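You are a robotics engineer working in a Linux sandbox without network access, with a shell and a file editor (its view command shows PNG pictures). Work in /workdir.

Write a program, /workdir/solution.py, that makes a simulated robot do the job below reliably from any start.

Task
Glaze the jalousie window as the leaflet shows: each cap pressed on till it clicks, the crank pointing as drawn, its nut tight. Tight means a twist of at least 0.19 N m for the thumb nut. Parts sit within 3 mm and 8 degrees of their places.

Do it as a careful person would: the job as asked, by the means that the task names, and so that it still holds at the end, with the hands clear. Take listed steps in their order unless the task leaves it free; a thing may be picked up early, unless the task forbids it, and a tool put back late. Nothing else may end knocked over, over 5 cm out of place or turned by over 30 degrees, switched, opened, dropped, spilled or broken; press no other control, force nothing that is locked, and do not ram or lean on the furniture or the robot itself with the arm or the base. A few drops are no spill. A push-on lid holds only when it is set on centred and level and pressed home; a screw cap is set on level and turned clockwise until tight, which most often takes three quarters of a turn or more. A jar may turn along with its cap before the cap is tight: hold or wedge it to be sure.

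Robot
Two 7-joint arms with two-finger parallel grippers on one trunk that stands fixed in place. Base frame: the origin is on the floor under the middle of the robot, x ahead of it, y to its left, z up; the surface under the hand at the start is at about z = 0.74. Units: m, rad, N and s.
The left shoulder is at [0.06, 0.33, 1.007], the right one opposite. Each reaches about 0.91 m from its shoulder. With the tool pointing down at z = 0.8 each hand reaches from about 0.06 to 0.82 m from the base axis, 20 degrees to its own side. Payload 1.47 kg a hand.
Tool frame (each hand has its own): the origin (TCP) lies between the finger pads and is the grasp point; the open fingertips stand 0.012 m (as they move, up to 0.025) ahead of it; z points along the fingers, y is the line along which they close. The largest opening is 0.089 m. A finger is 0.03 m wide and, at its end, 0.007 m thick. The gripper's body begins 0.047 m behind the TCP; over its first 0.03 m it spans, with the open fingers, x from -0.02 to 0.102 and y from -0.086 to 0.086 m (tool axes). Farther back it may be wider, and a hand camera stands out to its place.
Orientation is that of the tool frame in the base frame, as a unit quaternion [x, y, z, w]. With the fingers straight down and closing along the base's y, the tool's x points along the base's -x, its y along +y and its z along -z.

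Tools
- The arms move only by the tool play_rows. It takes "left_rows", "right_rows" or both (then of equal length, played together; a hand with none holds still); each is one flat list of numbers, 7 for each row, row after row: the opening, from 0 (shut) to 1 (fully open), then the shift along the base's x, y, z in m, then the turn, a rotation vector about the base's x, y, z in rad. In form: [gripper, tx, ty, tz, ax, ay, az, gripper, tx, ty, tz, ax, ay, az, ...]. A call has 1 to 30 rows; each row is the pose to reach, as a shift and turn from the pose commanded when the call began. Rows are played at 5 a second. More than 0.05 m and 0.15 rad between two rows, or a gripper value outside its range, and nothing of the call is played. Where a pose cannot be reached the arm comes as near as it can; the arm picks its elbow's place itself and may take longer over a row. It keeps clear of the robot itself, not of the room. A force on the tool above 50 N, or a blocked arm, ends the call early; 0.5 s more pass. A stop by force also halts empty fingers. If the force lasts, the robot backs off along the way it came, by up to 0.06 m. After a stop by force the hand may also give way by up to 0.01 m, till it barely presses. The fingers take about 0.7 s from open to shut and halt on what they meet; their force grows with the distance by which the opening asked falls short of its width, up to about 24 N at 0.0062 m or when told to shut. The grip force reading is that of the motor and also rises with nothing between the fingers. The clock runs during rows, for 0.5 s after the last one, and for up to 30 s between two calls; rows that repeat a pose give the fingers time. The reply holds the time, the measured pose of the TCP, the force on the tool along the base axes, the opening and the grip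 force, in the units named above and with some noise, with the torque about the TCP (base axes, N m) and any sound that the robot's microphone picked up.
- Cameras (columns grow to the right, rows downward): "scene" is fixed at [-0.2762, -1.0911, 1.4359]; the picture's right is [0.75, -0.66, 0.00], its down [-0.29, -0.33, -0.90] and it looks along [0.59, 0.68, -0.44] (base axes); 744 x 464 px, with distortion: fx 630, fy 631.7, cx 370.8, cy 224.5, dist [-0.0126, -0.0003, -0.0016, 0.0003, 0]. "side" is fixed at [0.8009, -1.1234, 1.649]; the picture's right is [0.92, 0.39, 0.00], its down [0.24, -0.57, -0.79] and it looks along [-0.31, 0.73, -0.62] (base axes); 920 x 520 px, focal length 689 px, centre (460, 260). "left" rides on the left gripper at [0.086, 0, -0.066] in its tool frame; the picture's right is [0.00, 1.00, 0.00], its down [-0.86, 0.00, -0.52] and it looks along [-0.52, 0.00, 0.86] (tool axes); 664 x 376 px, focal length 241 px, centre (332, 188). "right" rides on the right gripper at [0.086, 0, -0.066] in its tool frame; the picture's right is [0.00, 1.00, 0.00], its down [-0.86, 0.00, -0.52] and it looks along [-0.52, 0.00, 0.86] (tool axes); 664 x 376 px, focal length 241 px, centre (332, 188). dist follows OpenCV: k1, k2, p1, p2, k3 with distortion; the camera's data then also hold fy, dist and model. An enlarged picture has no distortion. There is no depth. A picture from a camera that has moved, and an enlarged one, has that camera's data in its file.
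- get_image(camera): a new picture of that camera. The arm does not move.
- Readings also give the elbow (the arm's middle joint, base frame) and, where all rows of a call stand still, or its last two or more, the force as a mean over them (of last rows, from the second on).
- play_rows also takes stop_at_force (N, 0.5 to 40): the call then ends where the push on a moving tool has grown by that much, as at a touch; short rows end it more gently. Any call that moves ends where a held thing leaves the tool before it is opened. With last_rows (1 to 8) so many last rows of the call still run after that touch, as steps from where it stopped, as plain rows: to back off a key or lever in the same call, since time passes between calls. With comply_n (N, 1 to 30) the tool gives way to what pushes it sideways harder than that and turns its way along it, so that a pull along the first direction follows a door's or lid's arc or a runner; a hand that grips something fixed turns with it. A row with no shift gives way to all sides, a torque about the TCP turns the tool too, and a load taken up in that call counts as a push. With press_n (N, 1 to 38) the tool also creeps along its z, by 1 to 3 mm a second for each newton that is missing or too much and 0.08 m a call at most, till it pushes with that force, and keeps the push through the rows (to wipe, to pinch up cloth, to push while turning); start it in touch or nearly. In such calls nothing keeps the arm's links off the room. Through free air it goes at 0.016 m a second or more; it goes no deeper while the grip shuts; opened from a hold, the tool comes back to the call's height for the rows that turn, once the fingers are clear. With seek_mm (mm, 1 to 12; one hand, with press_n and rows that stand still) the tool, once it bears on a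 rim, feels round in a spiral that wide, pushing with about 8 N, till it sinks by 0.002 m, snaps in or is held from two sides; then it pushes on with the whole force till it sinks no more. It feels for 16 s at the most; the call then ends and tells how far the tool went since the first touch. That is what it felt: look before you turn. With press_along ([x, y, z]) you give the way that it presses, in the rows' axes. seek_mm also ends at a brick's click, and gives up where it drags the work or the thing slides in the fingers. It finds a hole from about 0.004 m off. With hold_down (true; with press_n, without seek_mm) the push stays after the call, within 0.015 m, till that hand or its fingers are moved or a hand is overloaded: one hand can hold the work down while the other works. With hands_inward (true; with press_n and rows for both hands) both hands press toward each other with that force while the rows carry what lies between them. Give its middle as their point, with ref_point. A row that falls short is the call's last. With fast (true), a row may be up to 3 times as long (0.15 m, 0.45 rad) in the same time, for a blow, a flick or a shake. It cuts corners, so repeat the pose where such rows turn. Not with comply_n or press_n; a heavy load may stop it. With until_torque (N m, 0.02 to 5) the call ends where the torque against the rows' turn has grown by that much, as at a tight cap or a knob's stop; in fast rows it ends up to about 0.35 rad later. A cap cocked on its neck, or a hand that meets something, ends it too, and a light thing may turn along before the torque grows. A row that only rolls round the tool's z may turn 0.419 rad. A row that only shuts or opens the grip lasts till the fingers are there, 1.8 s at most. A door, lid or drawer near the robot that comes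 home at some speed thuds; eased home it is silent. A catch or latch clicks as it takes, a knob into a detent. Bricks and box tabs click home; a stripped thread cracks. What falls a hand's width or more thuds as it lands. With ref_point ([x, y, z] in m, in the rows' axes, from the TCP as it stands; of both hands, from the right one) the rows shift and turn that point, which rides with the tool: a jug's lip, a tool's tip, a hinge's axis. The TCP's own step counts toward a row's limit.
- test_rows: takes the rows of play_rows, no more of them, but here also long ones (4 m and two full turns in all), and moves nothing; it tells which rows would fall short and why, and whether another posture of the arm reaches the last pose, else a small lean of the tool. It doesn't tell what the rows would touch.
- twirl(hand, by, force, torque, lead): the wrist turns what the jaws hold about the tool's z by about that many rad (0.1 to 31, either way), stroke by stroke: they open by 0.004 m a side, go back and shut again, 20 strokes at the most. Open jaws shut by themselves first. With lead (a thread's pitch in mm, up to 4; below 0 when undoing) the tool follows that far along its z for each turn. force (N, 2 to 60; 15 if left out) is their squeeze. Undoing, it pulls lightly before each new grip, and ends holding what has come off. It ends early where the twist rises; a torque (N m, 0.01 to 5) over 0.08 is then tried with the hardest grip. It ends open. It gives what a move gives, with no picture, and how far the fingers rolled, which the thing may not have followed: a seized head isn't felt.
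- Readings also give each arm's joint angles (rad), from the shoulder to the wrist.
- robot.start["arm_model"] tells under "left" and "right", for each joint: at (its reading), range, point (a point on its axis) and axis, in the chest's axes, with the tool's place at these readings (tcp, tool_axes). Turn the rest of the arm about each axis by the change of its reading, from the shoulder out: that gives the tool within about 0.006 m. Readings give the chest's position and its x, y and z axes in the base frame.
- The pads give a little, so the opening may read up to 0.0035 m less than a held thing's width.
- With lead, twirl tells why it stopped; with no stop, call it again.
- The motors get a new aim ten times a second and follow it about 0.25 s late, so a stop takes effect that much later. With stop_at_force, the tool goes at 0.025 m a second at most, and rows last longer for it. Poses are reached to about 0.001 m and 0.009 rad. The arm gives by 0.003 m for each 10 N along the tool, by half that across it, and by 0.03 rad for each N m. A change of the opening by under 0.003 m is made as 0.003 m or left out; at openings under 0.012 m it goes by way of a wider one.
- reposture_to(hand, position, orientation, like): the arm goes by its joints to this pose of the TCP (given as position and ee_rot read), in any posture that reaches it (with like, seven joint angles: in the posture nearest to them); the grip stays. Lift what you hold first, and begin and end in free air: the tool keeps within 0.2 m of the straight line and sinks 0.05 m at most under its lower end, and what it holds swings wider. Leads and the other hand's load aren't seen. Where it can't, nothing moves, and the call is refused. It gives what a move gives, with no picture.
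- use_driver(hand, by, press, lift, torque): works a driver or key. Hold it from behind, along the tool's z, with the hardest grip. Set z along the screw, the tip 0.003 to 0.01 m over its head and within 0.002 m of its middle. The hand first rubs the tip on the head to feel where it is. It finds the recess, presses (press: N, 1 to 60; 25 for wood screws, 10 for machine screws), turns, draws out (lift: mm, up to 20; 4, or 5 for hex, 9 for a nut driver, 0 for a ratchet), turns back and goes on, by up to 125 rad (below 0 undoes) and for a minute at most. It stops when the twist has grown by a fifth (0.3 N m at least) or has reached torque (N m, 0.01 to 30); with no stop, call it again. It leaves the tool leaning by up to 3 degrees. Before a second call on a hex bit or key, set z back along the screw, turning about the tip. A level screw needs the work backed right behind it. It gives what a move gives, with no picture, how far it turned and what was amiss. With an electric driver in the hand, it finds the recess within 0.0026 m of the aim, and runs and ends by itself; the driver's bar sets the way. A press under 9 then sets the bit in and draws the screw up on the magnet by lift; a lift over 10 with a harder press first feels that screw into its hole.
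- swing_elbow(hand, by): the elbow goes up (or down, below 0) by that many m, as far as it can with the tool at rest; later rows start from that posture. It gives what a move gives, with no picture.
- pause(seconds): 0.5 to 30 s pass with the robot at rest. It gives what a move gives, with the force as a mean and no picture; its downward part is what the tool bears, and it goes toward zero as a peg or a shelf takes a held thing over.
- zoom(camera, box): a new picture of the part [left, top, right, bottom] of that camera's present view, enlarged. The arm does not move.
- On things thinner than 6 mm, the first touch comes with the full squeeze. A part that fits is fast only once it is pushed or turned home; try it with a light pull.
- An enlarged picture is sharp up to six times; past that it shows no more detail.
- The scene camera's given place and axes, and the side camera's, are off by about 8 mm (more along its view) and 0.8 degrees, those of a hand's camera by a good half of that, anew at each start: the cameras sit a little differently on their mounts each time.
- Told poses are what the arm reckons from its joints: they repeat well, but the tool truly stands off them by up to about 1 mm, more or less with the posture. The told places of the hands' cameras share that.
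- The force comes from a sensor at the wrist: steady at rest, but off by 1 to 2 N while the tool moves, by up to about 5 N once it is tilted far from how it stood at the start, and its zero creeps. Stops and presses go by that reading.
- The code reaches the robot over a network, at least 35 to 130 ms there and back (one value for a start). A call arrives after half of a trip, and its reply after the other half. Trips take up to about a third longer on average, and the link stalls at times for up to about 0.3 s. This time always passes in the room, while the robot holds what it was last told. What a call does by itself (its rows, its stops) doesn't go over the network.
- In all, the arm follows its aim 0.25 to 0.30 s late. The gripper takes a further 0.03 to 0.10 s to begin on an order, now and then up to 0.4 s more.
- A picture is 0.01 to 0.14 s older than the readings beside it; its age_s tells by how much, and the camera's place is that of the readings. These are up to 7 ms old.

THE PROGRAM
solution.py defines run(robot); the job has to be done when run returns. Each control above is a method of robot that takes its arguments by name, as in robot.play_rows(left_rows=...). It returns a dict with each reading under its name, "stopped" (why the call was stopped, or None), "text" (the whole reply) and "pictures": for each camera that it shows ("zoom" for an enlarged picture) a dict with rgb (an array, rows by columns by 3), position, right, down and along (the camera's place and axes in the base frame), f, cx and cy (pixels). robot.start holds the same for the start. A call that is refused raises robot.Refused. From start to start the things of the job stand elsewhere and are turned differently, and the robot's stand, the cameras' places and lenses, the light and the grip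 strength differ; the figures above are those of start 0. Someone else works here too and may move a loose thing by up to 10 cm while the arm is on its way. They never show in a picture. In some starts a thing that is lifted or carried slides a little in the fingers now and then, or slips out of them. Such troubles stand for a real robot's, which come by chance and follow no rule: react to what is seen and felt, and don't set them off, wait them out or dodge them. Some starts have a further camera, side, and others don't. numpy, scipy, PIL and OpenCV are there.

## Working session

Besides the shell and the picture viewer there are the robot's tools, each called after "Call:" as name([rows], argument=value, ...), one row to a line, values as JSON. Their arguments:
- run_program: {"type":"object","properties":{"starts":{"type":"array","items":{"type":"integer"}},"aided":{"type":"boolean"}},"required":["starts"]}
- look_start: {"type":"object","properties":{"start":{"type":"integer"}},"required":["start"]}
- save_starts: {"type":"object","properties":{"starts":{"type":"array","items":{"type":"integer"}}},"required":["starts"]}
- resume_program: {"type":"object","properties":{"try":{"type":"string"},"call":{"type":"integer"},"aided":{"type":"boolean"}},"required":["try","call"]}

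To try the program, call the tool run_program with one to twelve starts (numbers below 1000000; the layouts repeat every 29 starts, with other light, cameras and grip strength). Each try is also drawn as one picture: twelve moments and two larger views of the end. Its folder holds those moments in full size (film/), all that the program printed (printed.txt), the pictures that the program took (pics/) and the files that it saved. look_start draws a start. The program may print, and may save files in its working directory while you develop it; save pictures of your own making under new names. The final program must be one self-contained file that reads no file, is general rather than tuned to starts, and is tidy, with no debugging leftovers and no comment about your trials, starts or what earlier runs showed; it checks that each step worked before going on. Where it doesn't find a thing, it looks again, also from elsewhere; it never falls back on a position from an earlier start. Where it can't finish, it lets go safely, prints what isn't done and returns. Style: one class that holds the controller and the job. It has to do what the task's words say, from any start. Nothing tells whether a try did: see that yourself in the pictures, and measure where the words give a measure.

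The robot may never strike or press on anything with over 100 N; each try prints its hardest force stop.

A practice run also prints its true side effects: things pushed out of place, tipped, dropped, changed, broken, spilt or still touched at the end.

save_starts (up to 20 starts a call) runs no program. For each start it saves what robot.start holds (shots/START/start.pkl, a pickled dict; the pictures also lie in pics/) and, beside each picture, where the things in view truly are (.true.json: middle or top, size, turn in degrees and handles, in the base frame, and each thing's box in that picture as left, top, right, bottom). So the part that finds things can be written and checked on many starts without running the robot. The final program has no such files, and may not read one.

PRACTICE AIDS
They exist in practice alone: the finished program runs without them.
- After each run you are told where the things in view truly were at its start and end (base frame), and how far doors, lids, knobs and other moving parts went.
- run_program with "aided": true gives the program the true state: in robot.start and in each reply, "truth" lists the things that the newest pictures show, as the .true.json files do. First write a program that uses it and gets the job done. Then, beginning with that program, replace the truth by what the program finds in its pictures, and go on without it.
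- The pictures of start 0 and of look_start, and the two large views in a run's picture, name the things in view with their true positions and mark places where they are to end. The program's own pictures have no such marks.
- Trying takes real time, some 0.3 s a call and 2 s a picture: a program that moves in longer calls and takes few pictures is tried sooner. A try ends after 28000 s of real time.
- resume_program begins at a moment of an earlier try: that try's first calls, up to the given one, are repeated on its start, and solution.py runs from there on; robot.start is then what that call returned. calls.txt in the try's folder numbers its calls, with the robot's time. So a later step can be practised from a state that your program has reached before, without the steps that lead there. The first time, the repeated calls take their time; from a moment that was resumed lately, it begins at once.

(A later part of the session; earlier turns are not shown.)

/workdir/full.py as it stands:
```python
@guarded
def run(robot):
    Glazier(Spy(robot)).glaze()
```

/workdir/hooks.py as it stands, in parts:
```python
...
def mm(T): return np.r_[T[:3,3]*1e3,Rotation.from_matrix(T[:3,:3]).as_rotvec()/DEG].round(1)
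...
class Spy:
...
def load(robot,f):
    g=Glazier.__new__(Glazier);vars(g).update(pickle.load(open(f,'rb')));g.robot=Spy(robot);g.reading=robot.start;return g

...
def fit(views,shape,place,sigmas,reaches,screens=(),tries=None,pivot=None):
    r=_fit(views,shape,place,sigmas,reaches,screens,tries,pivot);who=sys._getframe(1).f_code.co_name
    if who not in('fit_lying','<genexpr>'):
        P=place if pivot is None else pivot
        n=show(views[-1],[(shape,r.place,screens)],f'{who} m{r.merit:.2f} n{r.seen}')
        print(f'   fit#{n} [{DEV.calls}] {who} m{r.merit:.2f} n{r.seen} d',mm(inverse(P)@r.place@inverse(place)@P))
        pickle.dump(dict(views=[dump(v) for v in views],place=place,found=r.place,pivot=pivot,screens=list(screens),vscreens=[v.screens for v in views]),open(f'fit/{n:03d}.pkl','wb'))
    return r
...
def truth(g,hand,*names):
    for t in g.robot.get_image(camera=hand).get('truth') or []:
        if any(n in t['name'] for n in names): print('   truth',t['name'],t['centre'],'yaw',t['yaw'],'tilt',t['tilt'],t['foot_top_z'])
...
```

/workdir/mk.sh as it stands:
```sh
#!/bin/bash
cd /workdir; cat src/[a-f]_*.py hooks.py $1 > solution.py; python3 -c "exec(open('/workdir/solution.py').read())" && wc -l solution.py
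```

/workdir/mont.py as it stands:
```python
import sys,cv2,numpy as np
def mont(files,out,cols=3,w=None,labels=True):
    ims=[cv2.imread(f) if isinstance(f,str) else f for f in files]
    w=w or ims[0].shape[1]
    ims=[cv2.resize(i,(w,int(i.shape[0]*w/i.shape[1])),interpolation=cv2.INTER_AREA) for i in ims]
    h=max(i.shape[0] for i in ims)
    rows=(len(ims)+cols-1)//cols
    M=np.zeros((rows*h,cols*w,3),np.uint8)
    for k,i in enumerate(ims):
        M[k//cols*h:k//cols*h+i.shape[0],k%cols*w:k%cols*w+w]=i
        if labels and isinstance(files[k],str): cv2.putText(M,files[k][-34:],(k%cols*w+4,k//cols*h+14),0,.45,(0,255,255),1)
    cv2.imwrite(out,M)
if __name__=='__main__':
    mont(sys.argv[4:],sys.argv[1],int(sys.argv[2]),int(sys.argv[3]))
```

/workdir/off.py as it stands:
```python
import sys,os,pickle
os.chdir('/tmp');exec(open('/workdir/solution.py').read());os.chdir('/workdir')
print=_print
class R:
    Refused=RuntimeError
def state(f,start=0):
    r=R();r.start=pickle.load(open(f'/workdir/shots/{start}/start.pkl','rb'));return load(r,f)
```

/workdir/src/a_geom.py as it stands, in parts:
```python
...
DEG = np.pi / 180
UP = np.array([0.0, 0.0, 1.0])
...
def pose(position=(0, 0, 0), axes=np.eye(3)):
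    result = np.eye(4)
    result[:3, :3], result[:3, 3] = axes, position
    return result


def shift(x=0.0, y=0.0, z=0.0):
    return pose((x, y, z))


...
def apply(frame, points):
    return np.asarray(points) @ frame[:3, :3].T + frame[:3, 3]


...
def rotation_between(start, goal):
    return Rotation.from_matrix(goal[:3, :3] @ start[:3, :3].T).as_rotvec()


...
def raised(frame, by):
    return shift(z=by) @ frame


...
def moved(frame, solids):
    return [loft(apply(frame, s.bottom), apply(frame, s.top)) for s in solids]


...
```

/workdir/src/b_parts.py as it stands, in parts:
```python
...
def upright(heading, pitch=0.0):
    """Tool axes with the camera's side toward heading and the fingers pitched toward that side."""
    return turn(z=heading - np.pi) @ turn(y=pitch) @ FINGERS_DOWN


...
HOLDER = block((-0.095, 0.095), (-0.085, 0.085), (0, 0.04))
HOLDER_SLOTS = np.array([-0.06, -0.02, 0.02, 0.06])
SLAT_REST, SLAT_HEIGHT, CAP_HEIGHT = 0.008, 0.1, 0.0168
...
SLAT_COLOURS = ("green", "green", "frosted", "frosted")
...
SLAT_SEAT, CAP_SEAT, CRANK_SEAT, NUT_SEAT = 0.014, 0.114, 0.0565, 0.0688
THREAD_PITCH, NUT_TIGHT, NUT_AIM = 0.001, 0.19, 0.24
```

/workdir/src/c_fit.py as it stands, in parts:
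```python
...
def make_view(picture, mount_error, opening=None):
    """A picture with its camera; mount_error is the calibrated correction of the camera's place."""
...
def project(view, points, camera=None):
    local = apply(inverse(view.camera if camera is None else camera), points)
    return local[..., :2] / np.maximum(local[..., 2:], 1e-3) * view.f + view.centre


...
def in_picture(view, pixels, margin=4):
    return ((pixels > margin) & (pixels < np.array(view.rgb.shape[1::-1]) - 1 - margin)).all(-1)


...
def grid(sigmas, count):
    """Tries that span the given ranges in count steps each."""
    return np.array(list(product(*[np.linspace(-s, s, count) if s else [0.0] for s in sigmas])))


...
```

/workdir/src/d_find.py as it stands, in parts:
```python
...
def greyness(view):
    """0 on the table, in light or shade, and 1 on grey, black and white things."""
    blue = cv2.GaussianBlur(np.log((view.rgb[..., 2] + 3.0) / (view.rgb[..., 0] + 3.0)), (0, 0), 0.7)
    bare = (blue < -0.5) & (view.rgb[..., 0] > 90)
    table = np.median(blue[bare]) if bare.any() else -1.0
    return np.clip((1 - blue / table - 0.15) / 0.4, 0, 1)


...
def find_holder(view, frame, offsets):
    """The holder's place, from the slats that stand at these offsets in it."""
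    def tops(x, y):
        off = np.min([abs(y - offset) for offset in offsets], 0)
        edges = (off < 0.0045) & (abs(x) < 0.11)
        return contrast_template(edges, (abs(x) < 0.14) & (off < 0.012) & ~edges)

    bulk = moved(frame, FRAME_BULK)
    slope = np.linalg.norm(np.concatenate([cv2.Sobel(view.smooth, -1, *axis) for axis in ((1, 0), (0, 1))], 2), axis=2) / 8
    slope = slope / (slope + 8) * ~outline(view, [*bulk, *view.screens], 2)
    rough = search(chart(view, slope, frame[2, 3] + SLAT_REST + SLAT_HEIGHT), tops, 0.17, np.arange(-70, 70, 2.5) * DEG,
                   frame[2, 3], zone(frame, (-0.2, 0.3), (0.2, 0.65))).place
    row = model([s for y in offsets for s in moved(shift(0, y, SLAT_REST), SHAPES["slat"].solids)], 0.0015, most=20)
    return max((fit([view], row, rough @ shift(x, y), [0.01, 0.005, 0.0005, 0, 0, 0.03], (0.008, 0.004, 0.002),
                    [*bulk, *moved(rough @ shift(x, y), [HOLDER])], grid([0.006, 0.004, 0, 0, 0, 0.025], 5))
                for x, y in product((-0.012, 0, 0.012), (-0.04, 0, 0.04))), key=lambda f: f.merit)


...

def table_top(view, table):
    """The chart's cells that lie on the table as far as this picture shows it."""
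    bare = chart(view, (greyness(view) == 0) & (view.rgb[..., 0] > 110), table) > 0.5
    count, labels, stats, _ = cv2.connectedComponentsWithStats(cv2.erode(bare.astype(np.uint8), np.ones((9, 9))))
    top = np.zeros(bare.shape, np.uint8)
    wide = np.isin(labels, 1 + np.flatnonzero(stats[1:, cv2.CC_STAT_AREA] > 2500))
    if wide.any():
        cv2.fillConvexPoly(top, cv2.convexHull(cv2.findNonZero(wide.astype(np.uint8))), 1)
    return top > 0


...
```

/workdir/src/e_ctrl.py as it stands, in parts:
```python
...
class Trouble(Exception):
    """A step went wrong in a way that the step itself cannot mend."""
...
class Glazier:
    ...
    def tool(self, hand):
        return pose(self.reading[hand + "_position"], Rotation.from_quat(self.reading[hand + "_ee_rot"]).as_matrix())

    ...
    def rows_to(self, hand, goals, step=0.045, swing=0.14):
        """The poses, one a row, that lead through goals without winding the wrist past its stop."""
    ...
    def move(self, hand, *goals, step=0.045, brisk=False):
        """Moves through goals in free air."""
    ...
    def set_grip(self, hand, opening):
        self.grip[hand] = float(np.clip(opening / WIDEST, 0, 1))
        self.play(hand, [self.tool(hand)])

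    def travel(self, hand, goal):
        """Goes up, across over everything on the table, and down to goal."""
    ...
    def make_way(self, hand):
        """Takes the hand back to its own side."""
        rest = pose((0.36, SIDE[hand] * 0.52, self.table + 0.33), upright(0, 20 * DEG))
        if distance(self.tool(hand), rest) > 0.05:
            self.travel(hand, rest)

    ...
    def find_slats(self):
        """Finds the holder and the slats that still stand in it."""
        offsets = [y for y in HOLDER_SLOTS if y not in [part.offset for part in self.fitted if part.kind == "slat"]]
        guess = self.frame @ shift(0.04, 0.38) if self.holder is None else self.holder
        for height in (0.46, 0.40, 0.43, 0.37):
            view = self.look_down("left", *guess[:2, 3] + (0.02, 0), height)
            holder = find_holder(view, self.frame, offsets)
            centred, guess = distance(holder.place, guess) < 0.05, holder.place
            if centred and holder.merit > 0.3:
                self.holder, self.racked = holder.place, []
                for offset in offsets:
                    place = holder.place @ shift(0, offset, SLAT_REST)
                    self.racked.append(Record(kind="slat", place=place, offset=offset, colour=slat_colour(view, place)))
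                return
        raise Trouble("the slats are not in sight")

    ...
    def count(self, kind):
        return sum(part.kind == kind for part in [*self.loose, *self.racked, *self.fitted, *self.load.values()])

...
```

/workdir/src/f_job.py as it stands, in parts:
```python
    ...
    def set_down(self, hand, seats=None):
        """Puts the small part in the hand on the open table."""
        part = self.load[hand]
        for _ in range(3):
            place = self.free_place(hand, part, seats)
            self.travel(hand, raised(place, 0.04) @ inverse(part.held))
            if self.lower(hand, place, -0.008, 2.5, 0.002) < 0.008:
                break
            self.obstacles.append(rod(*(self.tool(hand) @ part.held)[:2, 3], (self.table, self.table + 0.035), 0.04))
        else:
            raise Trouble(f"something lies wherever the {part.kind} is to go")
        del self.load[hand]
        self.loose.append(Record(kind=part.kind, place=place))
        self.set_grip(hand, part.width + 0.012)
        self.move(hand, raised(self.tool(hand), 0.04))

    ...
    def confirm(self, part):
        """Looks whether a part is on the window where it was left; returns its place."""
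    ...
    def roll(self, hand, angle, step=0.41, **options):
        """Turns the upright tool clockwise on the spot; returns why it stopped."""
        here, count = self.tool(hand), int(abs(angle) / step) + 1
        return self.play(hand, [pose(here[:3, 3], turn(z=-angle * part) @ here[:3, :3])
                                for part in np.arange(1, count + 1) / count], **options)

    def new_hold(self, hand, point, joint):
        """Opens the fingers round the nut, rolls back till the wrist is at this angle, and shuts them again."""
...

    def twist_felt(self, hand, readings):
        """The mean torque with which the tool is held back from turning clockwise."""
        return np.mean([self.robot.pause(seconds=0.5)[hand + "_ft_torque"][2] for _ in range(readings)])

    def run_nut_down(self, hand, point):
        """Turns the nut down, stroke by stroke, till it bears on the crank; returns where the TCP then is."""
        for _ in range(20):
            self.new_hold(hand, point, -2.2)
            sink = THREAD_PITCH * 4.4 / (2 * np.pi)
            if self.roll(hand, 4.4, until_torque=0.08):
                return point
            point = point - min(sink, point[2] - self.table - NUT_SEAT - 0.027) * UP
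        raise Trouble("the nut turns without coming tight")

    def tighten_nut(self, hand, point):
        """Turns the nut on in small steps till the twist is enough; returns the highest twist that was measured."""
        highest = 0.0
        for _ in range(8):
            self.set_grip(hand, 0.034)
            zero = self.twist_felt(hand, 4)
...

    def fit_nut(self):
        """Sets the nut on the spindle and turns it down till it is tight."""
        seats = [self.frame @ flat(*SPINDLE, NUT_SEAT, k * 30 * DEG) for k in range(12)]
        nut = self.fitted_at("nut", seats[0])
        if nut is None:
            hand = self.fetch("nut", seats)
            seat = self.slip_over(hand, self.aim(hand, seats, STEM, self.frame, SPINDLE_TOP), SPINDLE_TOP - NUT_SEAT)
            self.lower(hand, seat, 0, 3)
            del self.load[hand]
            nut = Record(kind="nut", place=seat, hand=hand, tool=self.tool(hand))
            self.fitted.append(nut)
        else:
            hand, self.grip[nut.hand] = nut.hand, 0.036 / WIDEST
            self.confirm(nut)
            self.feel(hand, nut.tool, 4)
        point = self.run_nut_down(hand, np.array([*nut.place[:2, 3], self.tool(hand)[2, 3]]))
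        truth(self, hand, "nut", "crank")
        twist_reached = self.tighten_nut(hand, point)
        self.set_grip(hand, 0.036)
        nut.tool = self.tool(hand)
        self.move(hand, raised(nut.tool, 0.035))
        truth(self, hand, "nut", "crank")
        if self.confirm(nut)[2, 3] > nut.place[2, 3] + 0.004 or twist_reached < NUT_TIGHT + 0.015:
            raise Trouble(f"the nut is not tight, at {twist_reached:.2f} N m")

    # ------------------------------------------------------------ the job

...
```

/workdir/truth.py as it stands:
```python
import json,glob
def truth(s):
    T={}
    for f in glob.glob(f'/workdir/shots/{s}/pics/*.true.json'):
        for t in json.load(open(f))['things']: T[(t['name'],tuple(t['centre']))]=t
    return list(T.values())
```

```bash
cd /workdir; W=420 ./lg | grep -v until_torque
```

```text
[(-161.0, 0.815)]
 held [0.0, -0.5, 0.6] [-0.02, -0.04, 0.0] [(-161.0, 0.815)]
0.08 turned 2 stopped in row 2 ( [-0.2, 0.1, 0.5] [-0.02, -0.03, -0.05] 0.0248 [(-162.0, 0.815)]
 held [-0.2, 0.0, 0.2] [-0.04, -0.07, 0.01] [(-162.0, 0.815)]
0.11 turned 4 stopped in row 3 ( [-0.1, 0.2, 0.4] [-0.01, 0.0, 0.02] 0.0248 [(-167.0, 0.815)]
 held [0.0, 0.0, 0.4] [-0.06, -0.04, 0.0] [(-167.0, 0.815)]
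0.14 turned 3 stopped in row 3 ( [0.1, -0.4, 0.3] [0.02, -0.03, -0.1] 0.0248 [(-170.0, 0.815)]
 held [-0.2, 0.1, 0.2] [-0.06, -0.07, 0.01] [(-170.0, 0.815)]
0.17 turned 3 stopped in row 3 ( [0.1, 0.3, 0.5] [-0.05, 0.01, -0.1] 0.0248 [(-174.0, 0.815)]
 held [-0.3, -0.3, 0.6] [-0.02, -0.05, -0.02] [(-174.0, 0.815)]
0.2 turned 2 stopped in row 3 ( [-0.4, 0.2, 0.6] [-0.01, -0.05, -0.03] 0.0244 [(-178.0, 0.815)]
 held [0.1, 0.0, 0.6] [-0.11, -0.06, -0.01] [(-178.0, 0.815)]
0.23 turned 1 stopped in row 2 ( [0.0, 0.2, 0.3] [0.0, -0.02, 0.02] 0.0244 [(-180.0, 0.815)]
 held [-0.3, -0.2, 0.6] [0.03, -0.02, -0.01] [(-180.0, 0.815)]
0.26 turned 3 stopped in row 3 ( [-0.2, 0.4, 0.2] [-0.06, 0.02, -0.04] 0.0244 [(179.0, 0.815)]
 held [0.0, 0.1, 0.6] [-0.08, -0.07, 0.04] [(179.0, 0.815)]
0.3 turned 4 stopped in row 3 ( [-0.3, 0.3, 0.4] [-0.1, -0.05, -0.02] 0.0244 [(179.0, 0.815)]
 [59] t=231.5 twirl {'hand': 'right', 'by': 2, 'force': 60, 'torque': 0.2, 'lead': 1} STOP the twist at the wrist rose to the torque asked for t: 231.5
left_position: [0.3607, 0.5197, 1.0699]
left_ee_rot: [0.984, 0.002, 0.176, -0.001]
left_force: [-0.2, 0.0, 0.8]
left_mean force: [-0.32, 0.1, 0.85]
left_ft_torque: [-0.01, 0.0, -0.01]
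left_grip_width: 0.0888
left_grasp_force: 0.2
left_joint angles: [0.162, -0.852, -0.602, 2.412, -0.361, 1.148, -0.241]
left_elbow: [-0.125, 0.3899, 1.232]
right_position: [0.3079, -0.0347, 0.8366]
right_ee_rot: [0.94, 0.34, 0.002, 0.003]
right_force: [-0.2, 0.2, 0.5]
right_mean force: [-0.28, 0.22, 0.42]
right_ft_torque: [-0.03, -0.04, 0.0]
right_grip_width: 0.0367
right_grasp_force: 0.0
right_joint angles: [0.059, -0.087, 0.82, 2.527, 0.091, 0.675, 0.112]
right_elbow: [0.0682, -0.291, 1.302]
chest position: [-0.0002, 0.0001, 1.007]
chest axes: [[1.0, 0.0, 0.0], [0.0, 1.0, 0.0], [0.0, 0.0, 1.0]]
fingers rolled: 0.017
strokes: 2
stopped: the twist at the wrist rose to the torque asked for
[(178.0, 0.815)]
 [61] t=250.6 twirl {'hand': 'right', 'by': 2, 'force': 60, 'torque': 0.25, 'lead': 1} t: 250.6
left_position: [0.3607, 0.5196, 1.0699]
left_ee_rot: [0.984, 0.002, 0.176, -0.001]
left_force: [-0.5, 0.2, 0.5]
left_mean force: [-0.34, 0.23, 0.58]
left_ft_torque: [-0.04, -0.05, -0.02]
left_grip_width: 0.0888
left_grasp_force: 0.0
left_joint angles: [0.162, -0.852, -0.602, 2.412, -0.361, 1.148, -0.241]
left_elbow: [-0.125, 0.3899, 1.232]
right_position: [0.3084, -0.034, 0.8367]
right_ee_rot: [0.924, -0.382, 0.003, 0.001]
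right_force: [0.1, 0.1, 0.3]
right_mean force: [-0.06, 0.07, 0.34]
right_ft_torque: [-0.02, 0.01, 0.0]
right_grip_width: 0.0376
right_grasp_force: 0.0
right_joint angles: [0.202, -0.072, 0.677, 2.522, 0.059, 0.675, 1.616]
right_elbow: [0.0731, -0.294, 1.302]
chest position: [-0.0002, 0.0001, 1.007]
chest axes: [[1.0, 0.0, 0.0], [0.0, 1.0, 0.0], [0.0, 0.0, 1.0]]
fingers rolled: 2.007
strokes: 3
[(177.0, 0.815)]
```

```bash
cd /workdir; python3 - <<'E'
p='src/f_job.py';s=open(p).read()
a=s.index('    def twist_felt(');b=s.index('    def fit_nut(')
s=s[:a]+'''    def run_nut_down(self, hand, point):
        """Turns the nut down, stroke by stroke, till it bears on the crank; returns where the TCP then is."""
        for _ in range(20):
            self.new_hold(hand, point, -2.2)
            if self.roll(hand, 4.4, until_torque=0.08):
                return point
            point = point - min(THREAD_PITCH * 4.4 / (2 * np.pi), point[2] - self.table - NUT_SEAT - 0.027) * UP
        raise Trouble("the nut turns without coming tight")

    def twist_nut(self, hand, point, torque):
        """Takes a new hold and turns slowly; returns whether the twist has risen to torque."""
        self.new_hold(hand, point, 0)
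        return "torque" in (self.roll(hand, 1.2, 0.045, until_torque=torque) or "")

'''+s[b:]
a=s.index('        truth(self, hand, "nut", "crank")');b=s.index('    # ------------------------------------------------------------ the job')
s=s[:a]+'''        for _ in range(3):
            tight = self.twist_nut(hand, point, NUT_AIM)
        tight = tight or self.twist_nut(hand, point, NUT_TIGHT + 0.02)
        self.set_grip(hand, 0.036)
        nut.tool = self.tool(hand)
        self.move(hand, raised(nut.tool, 0.035))
        if self.confirm(nut)[2, 3] > nut.place[2, 3] + 0.005 or not tight:
            raise Trouble("the nut is not tight")

'''+s[b:]
open(p,'w').write(s)
E
sed -i 's/NUT_AIM = 0.001, 0.19, 0.24/NUT_AIM = 0.001, 0.19, 0.26/' src/b_parts.py
grep -h -A2 -E '^ take.*cap.*(open (38|41|42|43|32|35|36))' runs/0*/log.txt | grep -v part# | grep -v '^--' | cut -c1-120 | sed 's/  */ /g' | head -40; grep -h 'out of reach' runs/024*/log.txt | grep fast | cut -c1-420
```

```text
 take [77] cap at [517.5 -22.5 83.4] right cost 1.7 pitch 20 slide 0 w 20 open 38 head 71
 grip 20.5 24.0
 take [87] cap at [488.5 -13.8 38.5] right cost 4.9 pitch -20 slide 0 w 20 open 42 head 15
 lifted t= 116.1 20.4 28.1 [-0.7, 0.0, -0.4]
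 take [72] cap at [517.9 -22.2 85.4] right cost 1.8 pitch 20 slide 0 w 20 open 38 head 73
 lifted t= 90.9 20.0 24.0 [-0.2, -0.6, 0.2]
 take [84] cap at [488.7 -14.1 38.4] right cost 5.1 pitch 40 slide -4 w 23 open 43 head 152
 lifted t= 114.4 24.5 28.2 [-0.7, 0.1, 0.1]
 take [89] cap at [ 598.2 -124.2 115. ] right cost 4.4 pitch 40 slide -4 w 20 open 42 head -41
 lifted t= 118.2 20.3 23.1 [0.9, -0.2, -0.5]
 take [75] cap at [504.8 82.5 160.8] right cost 4.6 pitch 20 slide -8 w 20 open 32 head -7
 lifted t= 106.5 20.4 23.6 [-0.3, 0.0, 0.6]
 take [78] cap at [489.2 -13.5 38.5] right cost 5.1 pitch 40 slide -4 w 23 open 43 head 152
clearing the frame: the fingers did not shut on the cap
 take [105] cap at [489.1 -13.5 39.1] left cost 5.3 pitch 40 slide -4 w 20 open 43 head -174
clearing the frame: the fingers did not shut on the cap
 take [450] cap at [735.7 -51.2 31.8] right cost 5.9 pitch 10 slide 8 w 20 open 43 head -1
near cap 4: the fingers did not shut on the cap
 take [61] cap at [550.7 -82.2 -10.7] right cost 3.0 pitch 20 slide -4 w 23 open 41 head -89
 lifted t= 77.8 23.1 27.9 [0.4, 0.3, 0.0]
   [199] t=273.9 play_rows {'fast': True}   ['right hand out of reach, approached as far as the arm can: row 12 (row 12: joint 1 at its end (1 is at the shoulder); short by 0.005 m and 0.017 rad)']
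   [200] t=274.7 play_rows {'fast': True}   ['right hand out of reach, approached as far as the arm can: row 1 (row 1: joint 1 at its end (1 is at the shoulder); short by 0.053 m and 0.122 rad)']
   [303] t=458.2 play_rows {'fast': True}   ['right hand out of reach, approached as far as the arm can: row 13 (row 13: joint 1 at its end (1 is at the shoulder); short by 0.006 m and 0.035 rad)']
   [304] t=459.1 play_rows {'fast': True}   ['right hand out of reach, approached as far as the arm can: row 1 (row 1: joint 1 at its end (1 is at the shoulder); short by 0.024 m and 0.122 rad)']
   [347] t=522.1 play_rows {'fast': True}   ['right hand out of reach, approached as far as the arm can: row 12 (row 12: joint 1 at its end (1 is at the shoulder); short by 0.018 m and 0.087 rad)']
   [348] t=523.0 play_rows {'fast': True}   ['right hand out of reach, approached as far as the arm can: row 1 (row 1: joint 1 at its end (1 is at the shoulder); short by 0.018 m and 0.07 rad)']
```

```bash
cd /workdir; ./lg runs/024_start4 | head -12; python3 - <<'E'
import pickle,sys
exec(open('/workdir/off.py').read())
g=state('runs/024_start4/clearing_the_frame.pkl',4)
for s in g.racked: print(s.offset,s.colour,mm(s.place))
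E
ls runs/024_start4/pics | head -30
```

```text
 fit#1 [24] find_window m0.28 n1053 d [-0.6 -1.5 -0.8 -0. -0. -0.1]
 fit#2 [27] find_window m0.27 n1064 d [0.8 -0.3 1.4 0. -0. 0.1]
 fit#3 [34] sight_frame m0.28 n1122 d [0.4 0.1 1.3 -0.1 -0.1 0. ]
 part#4 crank True m0.43 g0.93 n208 [584.8 29.5 738.3 28.6]
 part#5 nut True m0.32 g0.00 n92 [665.3 -79.9 738.4 -0. ]
 part#6 cap True m0.45 g0.80 n119 [550.7 -82.2 738.4 -10.7]
 part#7 cap True m0.59 g0.47 n119 [461.3 -384. 738.4 45.8]
 part#8 cap False m0.22 g0.95 n119 [764.1 400.3 738.4 59.6]
 part#9 cap True m0.63 g0.58 n119 [557.5 -241.5 738.4 55. ]
 part#10 cap True m0.59 g0.57 n119 [676.3 -361.5 738.4 -17.3]
 part#11 cap True m0.49 g0.67 n92 [506.3 -307.9 738.4 80.8]
 part#12 cap False m0.26 g0.98 n93 [813.4 486.6 738.4 149.4]
-0.06 frosted [657.8 430.9 746.5   0.   -0.   -2.6]
-0.02 green [659.6 470.8 746.5   0.   -0.   -2.6]
0.02 frosted [661.4 510.8 746.5   0.   -0.   -2.6]
0.06 frosted [663.2 550.8 746.5   0.   -0.   -2.6]
000_left.json
000_left.png
000_right.json
000_right.png
000_scene.json
000_scene.png
000_side.json
000_side.png
003_left.json
003_left.png
007_zoom.json
007_zoom.png
010_zoom.json
010_zoom.png
011_zoom.json
011_zoom.png
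012_left.json
012_left.png
016_right.json
016_right.png
019_zoom.json
019_zoom.png
023_zoom.json
023_zoom.png
024_zoom.json
024_zoom.png
025_right.json
025_right.png
027_left.json
027_left.png
```

```bash
cd /workdir; ls runs/024_start4/pics | sed -n 30,44p | grep png; rm -f v/a.png; python3 mont.py v/a.png 2 664 runs/024_start4/pics/03[0-3]_left.png runs/024_start1/pics/03[0-3]_left.png runs/024_start3/pics/03[0-3]_left.png 2>&1 | tail -1; ls runs/024_start*/pics/03*_left.png
```

```text
027_left.png
031_right.png
033_left.png
035_left.png
039_right.png
040_zoom.png
041_zoom.png
042_zoom.png
AttributeError: 'NoneType' object has no attribute 'shape'
runs/024_start1/pics/033_left.png
runs/024_start1/pics/036_left.png
runs/024_start3/pics/034_left.png
runs/024_start3/pics/036_left.png
runs/024_start3/pics/039_left.png
runs/024_start4/pics/033_left.png
runs/024_start4/pics/035_left.png
```

View /workdir/v/a.png

```text
The path /workdir/v/a.png does not exist. Please provide a valid path.
```

```bash
cd /workdir; rm -f v/a.png; python3 mont.py v/a.png 2 664 runs/024_start4/pics/03[35]_left.png runs/024_start1/pics/036_left.png runs/024_start3/pics/039_left.png 2>&1 | tail -1
```

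```text
(no output)
```

View /workdir/v/a.png

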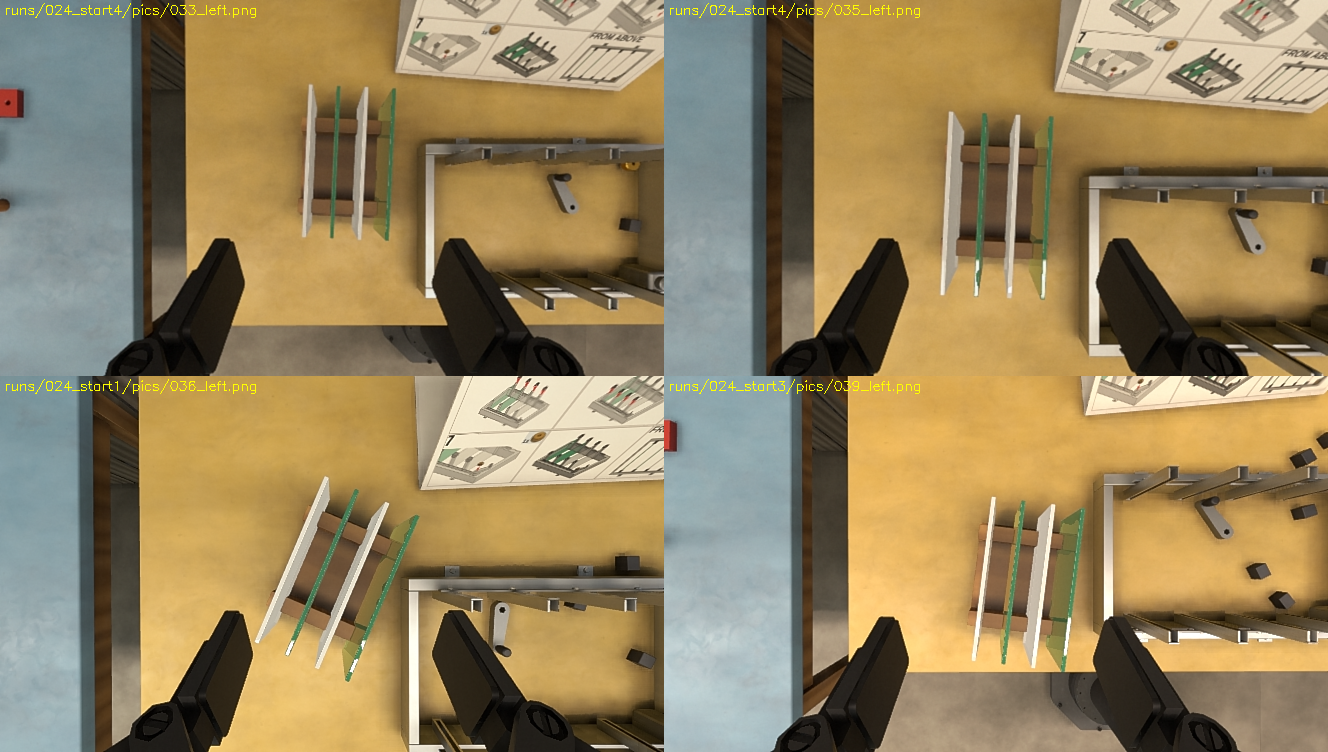

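```bash
cd /workdir; python3 - <<'E'
p='src/d_find.py';s=open(p).read()
a=s.index('    return max((fit([view], row, rough');b=s.index('def table_top(')
s=s[:a]+'''    fits = [fit([view], row, rough @ shift(x, y), [0.01, 0.005, 0.0005, 0, 0, 0.03], (0.008, 0.004, 0.002),
                [*bulk, *moved(rough @ shift(x, y), [HOLDER])], grid([0.006, 0.004, 0, 0, 0, 0.025], 5))
            for x, y in product((-0.012, 0, 0.012), (-0.04, 0, 0.04))]
    for found in fits:
        found.colours = [slat_colour(view, found.place @ shift(0, y, SLAT_REST)) for y in offsets]
    return max(fits, key=lambda found: found.merit - found.colours.count(None))


def slat_colour(view, place):
    """Green or frosted, by the slat's top face; None if the table shows there."""
    pixels = project(view, apply(place, [(x, 0, SLAT_HEIGHT) for x in np.linspace(-0.09, 0.09, 19)]))
    u, v = np.round(pixels[in_picture(view, pixels)]).astype(int).T
    if len(u) < 5:
        return None
    red, green, _ = np.median(view.rgb[v, u], 0)
    return "green" if green > 1.1 * red else "frosted" if np.median(greyness(view)[v, u]) > 0.5 else None


'''+s[b:]
open(p,'w').write(s)
p='src/e_ctrl.py';s=open(p).read()
a=s.index('            if centred and holder.merit > 0.3:');b=s.index('        raise Trouble("the slats are not in sight")')
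s=s[:a]+'''            if centred and holder.merit > 0.3 and sorted(map(str, holder.colours)) == sorted(SLAT_COLOURS[-len(offsets):]):
                self.holder = holder.place
                self.racked = [Record(kind="slat", place=holder.place @ shift(0, offset, SLAT_REST), offset=offset, colour=colour)
                               for offset, colour in zip(offsets, holder.colours)]
                return
'''+s[b:]
open(p,'w').write(s)
E
./mk.sh full.py; cat > t6.py <<'E'
exec(open('/workdir/off.py').read());fit=_fit
import glob,json
from truth import truth as TR
for d in sorted(glob.glob('runs/0[12]*')):
    pk=glob.glob(d+'/*.pkl');st=int(d.split('start')[1])
    if not pk: continue
    try: g=state(sorted(pk,key=os.path.getmtime)[0],st)
    except Exception as e: continue
    if g.frame is None: continue
    c=np.mean([t['centre'] for t in TR(st) if t['name'].endswith('slat')],0)
    for f in sorted(glob.glob(d+'/pics/0[234]?_left.png')):
        j=json.load(open(f[:-3]+'json'));j=j.get('camera',j) if isinstance(j.get('camera'),dict) else j
        if j['along'][2]>-.98 or np.linalg.norm(np.array(j['position'])-c)>.45 or abs(j['position'][1]-c[1])>.08: continue
        j['rgb']=cv2.imread(f)[...,::-1];v=make_view(j,g.mount_error['left'],.0888);h=find_holder(v,g.frame,HOLDER_SLOTS)
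        print(f[5:],round(h.merit,2),[x and x[0] for x in h.colours],(h.place[:2,3]-c[:2])*1e3)
E
python3 t6.py
```

```text
1575 solution.py
013_start0/pics/033_left.png 0.44 ['g', 'f', 'g', 'f'] [-1.5  0.3]
016_start1/pics/033_left.png 0.56 ['g', 'f', 'g', 'f'] [0.9 0.1]
016_start1/pics/035_left.png 0.45 ['g', 'f', 'g', 'f'] [-0.1 -0.5]
017_start2/pics/033_left.png 0.47 ['g', 'f', 'g', 'f'] [-0.   1.6]
017_start2/pics/035_left.png 0.43 ['g', 'f', 'g', 'f'] [-0.2  1.2]
017_start3/pics/034_left.png 0.43 ['g', 'f', 'g', 'f'] [0.2 0.9]
017_start3/pics/036_left.png 0.43 ['g', 'f', 'g', 'f'] [0.4 1. ]
017_start3/pics/039_left.png 0.47 ['g', 'f', 'g', 'f'] [0.3 0.6]
018_start0/pics/033_left.png 0.44 ['g', 'f', 'g', 'f'] [-1.6  0.1]
018_start2/pics/033_left.png 0.5 ['g', 'f', 'g', 'f'] [-0.3  1.2]
018_start2/pics/035_left.png 0.44 ['g', 'f', 'g', 'f'] [-0.5  0.8]
018_start3/pics/033_left.png 0.45 ['g', 'f', 'g', 'f'] [0.9 0.8]
018_start3/pics/036_left.png 0.41 ['g', 'f', 'g', 'f'] [0.7 0.8]
018_start4/pics/033_left.png 0.47 ['g', 'f', 'g', 'f'] [0.6 0.7]
018_start4/pics/035_left.png 0.4 ['g', 'f', 'g', 'f'] [0.2 0.7]
018_start5/pics/033_left.png 0.48 ['g', 'f', 'g', 'f'] [-0.3  0.4]
018_start6/pics/033_left.png 0.45 ['g', 'f', 'g', 'f'] [0.2 1.2]
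018_start6/pics/036_left.png 0.44 ['g', 'f', 'g', 'f'] [-1.2  1.9]
023_start4/pics/033_left.png 0.46 ['g', 'f', 'g', 'f'] [0.4 0.7]
023_start4/pics/036_left.png 0.38 ['g', 'f', 'g', 'f'] [0.1 1.2]
024_start1/pics/033_left.png 0.55 ['g', 'f', 'g', 'f'] [ 0.9 -0.4]
024_start1/pics/036_left.png 0.45 ['g', 'f', 'g', 'f'] [ 0.1 -0.3]
024_start3/pics/034_left.png 0.44 ['g', 'f', 'g', 'f'] [0.5 0.8]
024_start3/pics/036_left.png 0.44 ['g', 'f', 'g', 'f'] [1.3 1. ]
024_start3/pics/039_left.png 0.44 ['g', 'f', 'g', 'f'] [0.5 0.7]
024_start4/pics/033_left.png 0.46 ['g', 'f', 'g', 'f'] [0.9 0.4]
024_start4/pics/035_left.png 0.4 ['g', 'f', 'g', 'f'] [-0.   0.8]
025_start1/pics/033_left.png 0.56 ['g', 'f', 'g', 'f'] [ 0.6 -0.2]
025_start1/pics/035_left.png 0.45 ['g', 'f', 'g', 'f'] [-0.3 -0.4]
```

```bash
cd /workdir; python3 - <<'E'
import pickle,numpy as np
np.set_printoptions(precision=3,suppress=True,linewidth=200)
st=pickle.load(open('shots/1/start.pkl','rb'))
for h in('right','left'):
    m=st['arm_model'][h];print(h)
    for k in('at','range','point','axis'): print(k,np.array(m[k]).round(2).tolist())
E
for r in 024_start1 024_start3; do ./lg runs/$r | sed -n '/== slat_4/,/== near_cap_4/p' | grep -E 'take|==|reach"|^[a-z]' | cut -c1-120; done
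```

```text
right
at [1.49, -0.43, -0.88, 2.04, -0.34, 1.4, -2.43]
range [[-3.05, 3.05], [-2.02, 2.06], [-3.05, 3.05], [-0.05, 3.16], [-3.05, 3.05], [-1.66, 3.11], [-3.05, 3.05]]
point [[0.06, -0.33, 0.0], [0.06, -0.33, 0.0], [0.05, -0.45, 0.27], [0.09, -0.42, 0.28], [0.37, -0.21, 0.29], [0.37, -0.21, 0.29], [0.43, -0.16, 0.2]]
axis [[0.0, 0.0, 1.0], [-1.0, 0.08, 0.0], [-0.03, -0.42, 0.91], [-0.58, 0.75, 0.32], [0.74, 0.65, -0.17], [-0.66, 0.75, -0.01], [0.01, -0.01, -1.0]]
left
at [1.2, -0.52, -0.85, 2.09, -0.39, 1.43, -2.66]
range [[-3.05, 3.05], [-2.02, 2.06], [-3.05, 3.05], [-0.05, 3.16], [-3.05, 3.05], [-1.66, 3.11], [-3.05, 3.05]]
point [[0.06, 0.33, 0.0], [0.06, 0.33, 0.0], [0.01, 0.47, 0.25], [0.05, 0.45, 0.27], [0.38, 0.32, 0.29], [0.38, 0.32, 0.29], [0.44, 0.28, 0.2]]
axis [[0.0, 0.0, -1.0], [0.93, 0.36, 0.0], [0.18, -0.47, -0.87], [0.38, 0.84, -0.38], [-0.88, 0.46, 0.14], [0.46, 0.89, 0.0], [-0.0, 0.0, 1.0]]
== slat_4: call 173 t=235 real=216
 take [173] cap at [587.3 -181.4 86.7] left cost 0.1 pitch 20 slide 0 w 20 open 34 head -93
== far_cap_1: call 191 t=260 real=238
 take [191] cap at [686.9 -249.7 68.7] right cost 0.1 pitch 20 slide 0 w 20 open 34 head 69
far cap 2: the right hand did not get through: out of reach
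far cap 2: the right hand did not get through: out of reach
 take [215] cap at [310.2 -155.6 144.9] right cost 0.1 pitch 20 slide 0 w 20 open 34 head -35
== far_cap_2: call 232 t=312 real=290
 take [232] cap at [664. -293.5 146.5] right cost 0.1 pitch 20 slide 0 w 20 open 34 head -34
== far_cap_3: call 250 t=335 real=310
 take [250] cap at [374.5 -119.8 0.5] right cost 0.7 pitch 20 slide 0 w 23 open 37 head 91
== far_cap_4: call 266 t=356 real=330
 take [266] cap at [364. -166.1 -0.2] right cost 0.8 pitch 20 slide 0 w 20 open 34 head -0
== near_cap_1: call 284 t=380 real=351
 take [284] cap at [404.9 -181.4 30.5] right cost 0.7 pitch 20 slide 0 w 20 open 34 head 30
== near_cap_2: call 300 t=402 real=373
 take [300] cap at [443.2 -219.2 83.4] right cost 0.1 pitch 20 slide 0 w 20 open 34 head 83
== near_cap_3: call 318 t=425 real=398
 take [318] cap at [569.1 -0.3 1.3] left cost 1.5 pitch 10 slide 0 w 20 open 34 head -179
== near_cap_4: call 346 t=465 real=432
== slat_4: call 276 t=414 real=368
 take [276] cap at [487. -210.2 127.2] left cost 0.0 pitch 20 slide 0 w 20 open 34 head -53
== far_cap_1: call 295 t=441 real=394
 take [295] cap at [539. -168.6 107.7] right cost 0.7 pitch 30 slide 0 w 20 open 34 head 108
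far cap 2: the right hand did not get through: out of reach
far cap 2: the right hand did not get through: out of reach
 take [321] cap at [556.2 -218. -0.4] left cost 0.5 pitch 20 slide 4 w 20 open 34 head -0
== far_cap_2: call 337 t=504 real=453
 take [337] cap at [650.5 -211.5 78.6] right cost 0.1 pitch 20 slide 0 w 20 open 34 head 79
far cap 3: the right hand did not get through: out of reach
far cap 3: the right hand did not get through: out of reach
 take [364] cap at [509.7 -217.7 60.1] right cost 0.1 pitch 20 slide 0 w 20 open 34 head 60
== far_cap_3: call 381 t=568 real=510
 take [381] cap at [769.8 -99. 36.5] right cost 0.0 pitch 20 slide 0 w 20 open 34 head 36
== far_cap_4: call 399 t=593 real=534
 take [399] cap at [524.4 -172.9 30. ] right cost 0.5 pitch 20 slide -4 w 20 open 34 head 30
== near_cap_1: call 416 t=617 real=556
 take [416] cap at [600.2 -172.5 0.3] right cost 0.7 pitch 20 slide 0 w 20 open 34 head 0
== near_cap_2: call 434 t=642 real=578
 take [434] cap at [449.7 -173.7 -0.4] right cost 0.7 pitch 20 slide 0 w 23 open 37 head 90
== near_cap_3: call 450 t=664 real=598
 take [450] cap at [735.7 -51.2 31.8] right cost 5.9 pitch 10 slide 8 w 20 open 43 head -1
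near cap 4: the fingers did not shut on the cap
 take [472] cap at [767.3 -51. 31. ] right cost 0.0 pitch 20 slide 0 w 20 open 34 head 31
 take [484] cap at [525.6 -171.5 0. ] right cost 0.7 pitch 20 slide 0 w 20 open 34 head 0
== near_cap_4: call 501 t=743 real=666
```

```bash
cd /workdir; cat > e8.py <<'E'
@guarded
def run(robot):
    g=Glazier(Spy(robot));h='right';q=lambda:print('   q',g.reading['t'],g.reading[h+'_joint angles'],g.reading[h+'_elbow'])
    g.make_way('left');q()
    def P(x,y,z,head,pitch=20): return pose((x,y,.74+z),upright(head*DEG,pitch*DEG))
    def test(goal):
        here=g.tool(h);rows=[];turned=np.zeros(3)
        for p in g.rows_to(h,[goal],.1,.3): rows.append([1,*(p[:3,3]-here[:3,3]),*rotation_between(here,p)])
        o=g.robot.test_rows(right_rows=np.ravel(rows).tolist());print('TEST',{k:v for k,v in o.items() if k not in('pictures','truth')})
    far=P(.67,.1,.2,0)
    for near in (P(.54,-.17,.2,108),P(.3,-.25,.2,-35),P(.33,-.45,.2,60)):
        g.travel(h,near);q();test(far)
        gate=P(.5,-.33,.33,0);g.travel(h,gate);q()
        try:
            j=g.reading[h+'_joint angles']
            g.reading=g.robot.reposture_to(hand=h,position=gate[:3,3].tolist(),orientation=Rotation.from_matrix(gate[:3,:3]).as_quat().tolist(),like=[0,.1,0,j[3],0,j[5],j[6]]);q();print(g.reading['text'][-300:])
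        except g.robot.Refused as e: print('refused',e)
        test(far)
        g.travel(h,far);q()
E
./mk.sh e8.py
```

```text
1591 solution.py
```

Call:
run_program(starts=[3], aided=true)

```text
start 3: the program ran to its end; ended at 36 s after 20 calls; force stops 0; side effects: none; picture: runs/027_start3/film.png
truly, at the start (base frame, m): green slat middle [0.529, 0.464, 0.798], turned -97.0 degrees; green slat middle [0.519, 0.384, 0.798], turned -97.0 degrees; frosted slat middle [0.534, 0.503, 0.798], turned -97.0 degrees; frosted slat middle [0.524, 0.424, 0.798], turned -97.0 degrees; window crank middle [0.632, 0.106, 0.757], turned 38.0 degrees; clip cap middle [0.737, -0.049, 0.748], turned -58.0 degrees; clip cap middle [0.54, -0.167, 0.748], turned 18.0 degrees; clip cap middle [0.771, -0.097, 0.748], turned 126.0 degrees; clip cap middle [0.649, -0.209, 0.748], turned -11.0 degrees; clip cap middle [0.54, 0.029, 0.748], turned 117.0 degrees; clip cap middle [0.489, -0.012, 0.748], turned -52.0 degrees; clip cap middle [0.643, -0.051, 0.748], turned 18.0 degrees; clip cap middle [0.488, -0.208, 0.748], turned -143.0 degrees; thumb nut middle [0.579, -0.283, 0.747], turned 138.0 degrees; slat holder middle [0.526, 0.444, 0.76], turned -97.0 degrees
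truly, at the end (base frame, m): green slat middle [0.529, 0.464, 0.798], turned -97.0 degrees; green slat middle [0.519, 0.384, 0.798], turned -97.0 degrees; frosted slat middle [0.534, 0.503, 0.798], turned -97.0 degrees; frosted slat middle [0.524, 0.424, 0.798], turned -97.0 degrees; window crank middle [0.632, 0.106, 0.757], turned 38.0 degrees; clip cap middle [0.737, -0.049, 0.748], turned -58.0 degrees; clip cap middle [0.54, -0.167, 0.748], turned 18.0 degrees; clip cap middle [0.771, -0.097, 0.748], turned 126.0 degrees; clip cap middle [0.649, -0.209, 0.748], turned -11.0 degrees; clip cap middle [0.54, 0.029, 0.748], turned 117.0 degrees; clip cap middle [0.489, -0.012, 0.748], turned -52.0 degrees; clip cap middle [0.643, -0.051, 0.748], turned 18.0 degrees; clip cap middle [0.488, -0.208, 0.748], turned -143.0 degrees; thumb nut middle [0.579, -0.283, 0.747], turned 138.0 degrees; leaflet middle [0.928, 0.129, 0.873], turned -85.0 degrees; slat holder middle [0.526, 0.444, 0.76], turned -97.0 degrees
real 22
```

```bash
cd /workdir; W=700 ./lg
```

```text
 q 4.2 [0.925, -0.312, -0.257, 1.957, -0.079, 1.491, -2.454] [0.045, -0.3721, 1.301]
 q 7.0 [0.642, 0.202, -0.497, 1.913, 0.483, 1.159, -1.953] [0.1581, -0.2879, 1.285]
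TEST {'stopped': None, 'text': 'every row is in reach', 'every row is in reach': ''}
 q 9.9 [0.407, -0.431, -0.344, 2.251, -0.201, 0.956, 0.155] [-0.0038, -0.3771, 1.2941]
 q 11.3 [0.021, -0.407, -0.017, 2.26, -0.009, 0.935, 0.007] [-0.008, -0.332, 1.2969]
0]
right_ft_torque: [0.04, 0.0, 0.02]
right_grip_width: 0.0887
right_grasp_force: 0.0
right_joint angles: [0.021, -0.407, -0.017, 2.26, -0.009, 0.935, 0.007]
right_elbow: [-0.008, -0.332, 1.2969]
chest position: [0.0001, -0.0001, 1.007]
chest axes: [[1.0, 0.0, 0.0], [0.0, 1.0, 0.0], [0.0, 0.0, 1.0]]
TEST {'stopped': None, 'text': 'every row is in reach', 'every row is in reach': ''}
 q 14.0 [0.539, 0.869, 0.267, 0.948, -0.473, 1.105, 0.85] [0.2731, -0.1861, 1.157]
 q 17.5 [0.403, -0.965, 0.159, 2.906, -0.206, 1.044, 1.21] [-0.138, -0.405, 1.217]
TEST {'stopped': None, 'text': 'every row is in reach', 'every row is in reach': ''}
 q 20.1 [0.492, -0.45, -0.41, 2.257, -0.258, 0.96, 0.202] [-0.0039, -0.3881, 1.2921]
 q 21.5 [0.028, -0.405, -0.021, 2.258, -0.021, 0.937, 0.021] [-0.007, -0.3329, 1.2968]
right_ft_torque: [0.0, -0.05, 0.01]
right_grip_width: 0.0887
right_grasp_force: 0.1
right_joint angles: [0.028, -0.405, -0.021, 2.258, -0.021, 0.937, 0.021]
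right_elbow: [-0.007, -0.3329, 1.2968]
chest position: [0.0001, -0.0001, 1.007]
chest axes: [[1.0, 0.0, 0.0], [0.0, 1.0, 0.0], [0.0, 0.0, 1.0]]
TEST {'stopped': None, 'text': 'every row is in reach', 'every row is in reach': ''}
 q 24.9 [0.534, 0.86, 0.258, 0.963, -0.463, 1.089, 0.845] [0.2732, -0.1881, 1.16]
 q 28.8 [-0.195, -0.627, -0.421, 2.67, 0.115, 1.066, -1.649] [-0.075, -0.3249, 1.2718]
TEST {'stopped': None, 'text': 'every row is in reach', 'every row is in reach': ''}
 q 31.6 [-0.311, -0.422, 0.265, 2.258, 0.154, 0.944, -0.122] [-0.0061, -0.2939, 1.295]
 q 32.8 [-0.024, -0.403, 0.021, 2.257, 0.012, 0.935, -0.014] [-0.007, -0.3269, 1.2968]
ft_torque: [0.0, -0.05, 0.0]
right_grip_width: 0.0887
right_grasp_force: 0.0
right_joint angles: [-0.024, -0.403, 0.021, 2.257, 0.012, 0.935, -0.014]
right_elbow: [-0.007, -0.3269, 1.2968]
chest position: [0.0001, -0.0002, 1.007]
chest axes: [[1.0, 0.0, 0.0], [0.0, 1.0, 0.0001], [0.0, -0.0001, 1.0]]
TEST {'stopped': None, 'text': 'every row is in reach', 'every row is in reach': ''}
 q 35.6 [0.522, 0.876, 0.304, 0.946, -0.506, 1.114, 0.864] [0.2751, -0.1881, 1.1559]
```

```bash
cd /workdir; ./lg runs/024_start3 | sed -n '/a cap is no longer/,/== clearing/p' | cut -c1-110; sed -n 134,146p runs/024_start3/calls.txt | tr '\n' ';'; rm -f v/a.png; python3 mont.py v/a.png 3 440 runs/024_start3/fit/{043,044,150,169,173,176}.jpg
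```

```text
clearing the frame: a cap is no longer where it lay
 fit#45 [153] sight_frame m0.25 n1074 d [-0.1 -0.3 0.8 0. -0. 0.1]
 part#46 crank True m0.38 g0.61 n220 [436.3 -278.8 738.6 0.3]
 part#47 nut True m0.29 g0.00 n94 [578.3 -285.7 738.5 0. ]
 part#48 cap True m0.61 g0.59 n119 [487. -210.2 738.5 127.2]
 part#49 cap True m0.46 g0.86 n119 [507.1 -14.9 738.5 39. ]
 part#50 cap True m0.46 g0.66 n119 [539. -168.6 738.5 107.7]
 part#51 cap True m0.45 g0.68 n119 [600.8 -172.6 738.5 0.3]
 part#52 cap True m0.63 g0.65 n119 [648.9 -211.4 738.5 78.5]
 part#53 cap True m0.53 g0.74 n119 [771.2 -99.1 738.5 36.3]
 part#54 cap True m0.58 g0.71 n119 [737. -51. 738.5 31.8]
 fit#55 [164] sight_frame m0.28 n544 d [-0.1 1.4 -1.7 -0. -0.1 -0. ]
 fit#56 [166] sight_frame m0.29 n638 d [-0.8 2. 1.6 -0.1 -0. -0.1]
 fit#57 [168] sight_frame m0.29 n1004 d [-0. 0.1 -0.3 -0. -0.1 -0.1]
 part#58 cap True m0.47 g0.88 n119 [451.5 -174. 738.5 0.6]
 take [169] cap at [507.1 -14.9 39. ] right cost 1.5 pitch 20 slide 0 w 23 open 37 head 129
 part#59 cap True m0.52 g0.82 n94 [507.8 -14. 738.7 38.1]
 lifted t= 269.6 23.1 27.6 [0.1, 0.1, 0.2]
 [179] t=277.9 {f: 2.5} STOP row 23 force []
 [179] lower to -8.0 f2.5 -> 0.2 [0. -0.8 0.2 -0.1 -0. 0.1] [-0.3, 0.0, 0.8] STOP
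== clearing_the_frame: call 181 t=281 real=250
134 202.1 s play_rows;135 205.4 s play_rows;136 205.6 s zoom;137 209.3 s play_rows;138 210.2 s play_rows;139 211.1 s play_rows;140 211.9 s play_rows;141 219.1 s play_rows;142 223.0 s play_rows;143 223.8 s play_rows;144 228.2 s play_rows;145 232.9 s play_rows;146 233.1 s zoom;
```

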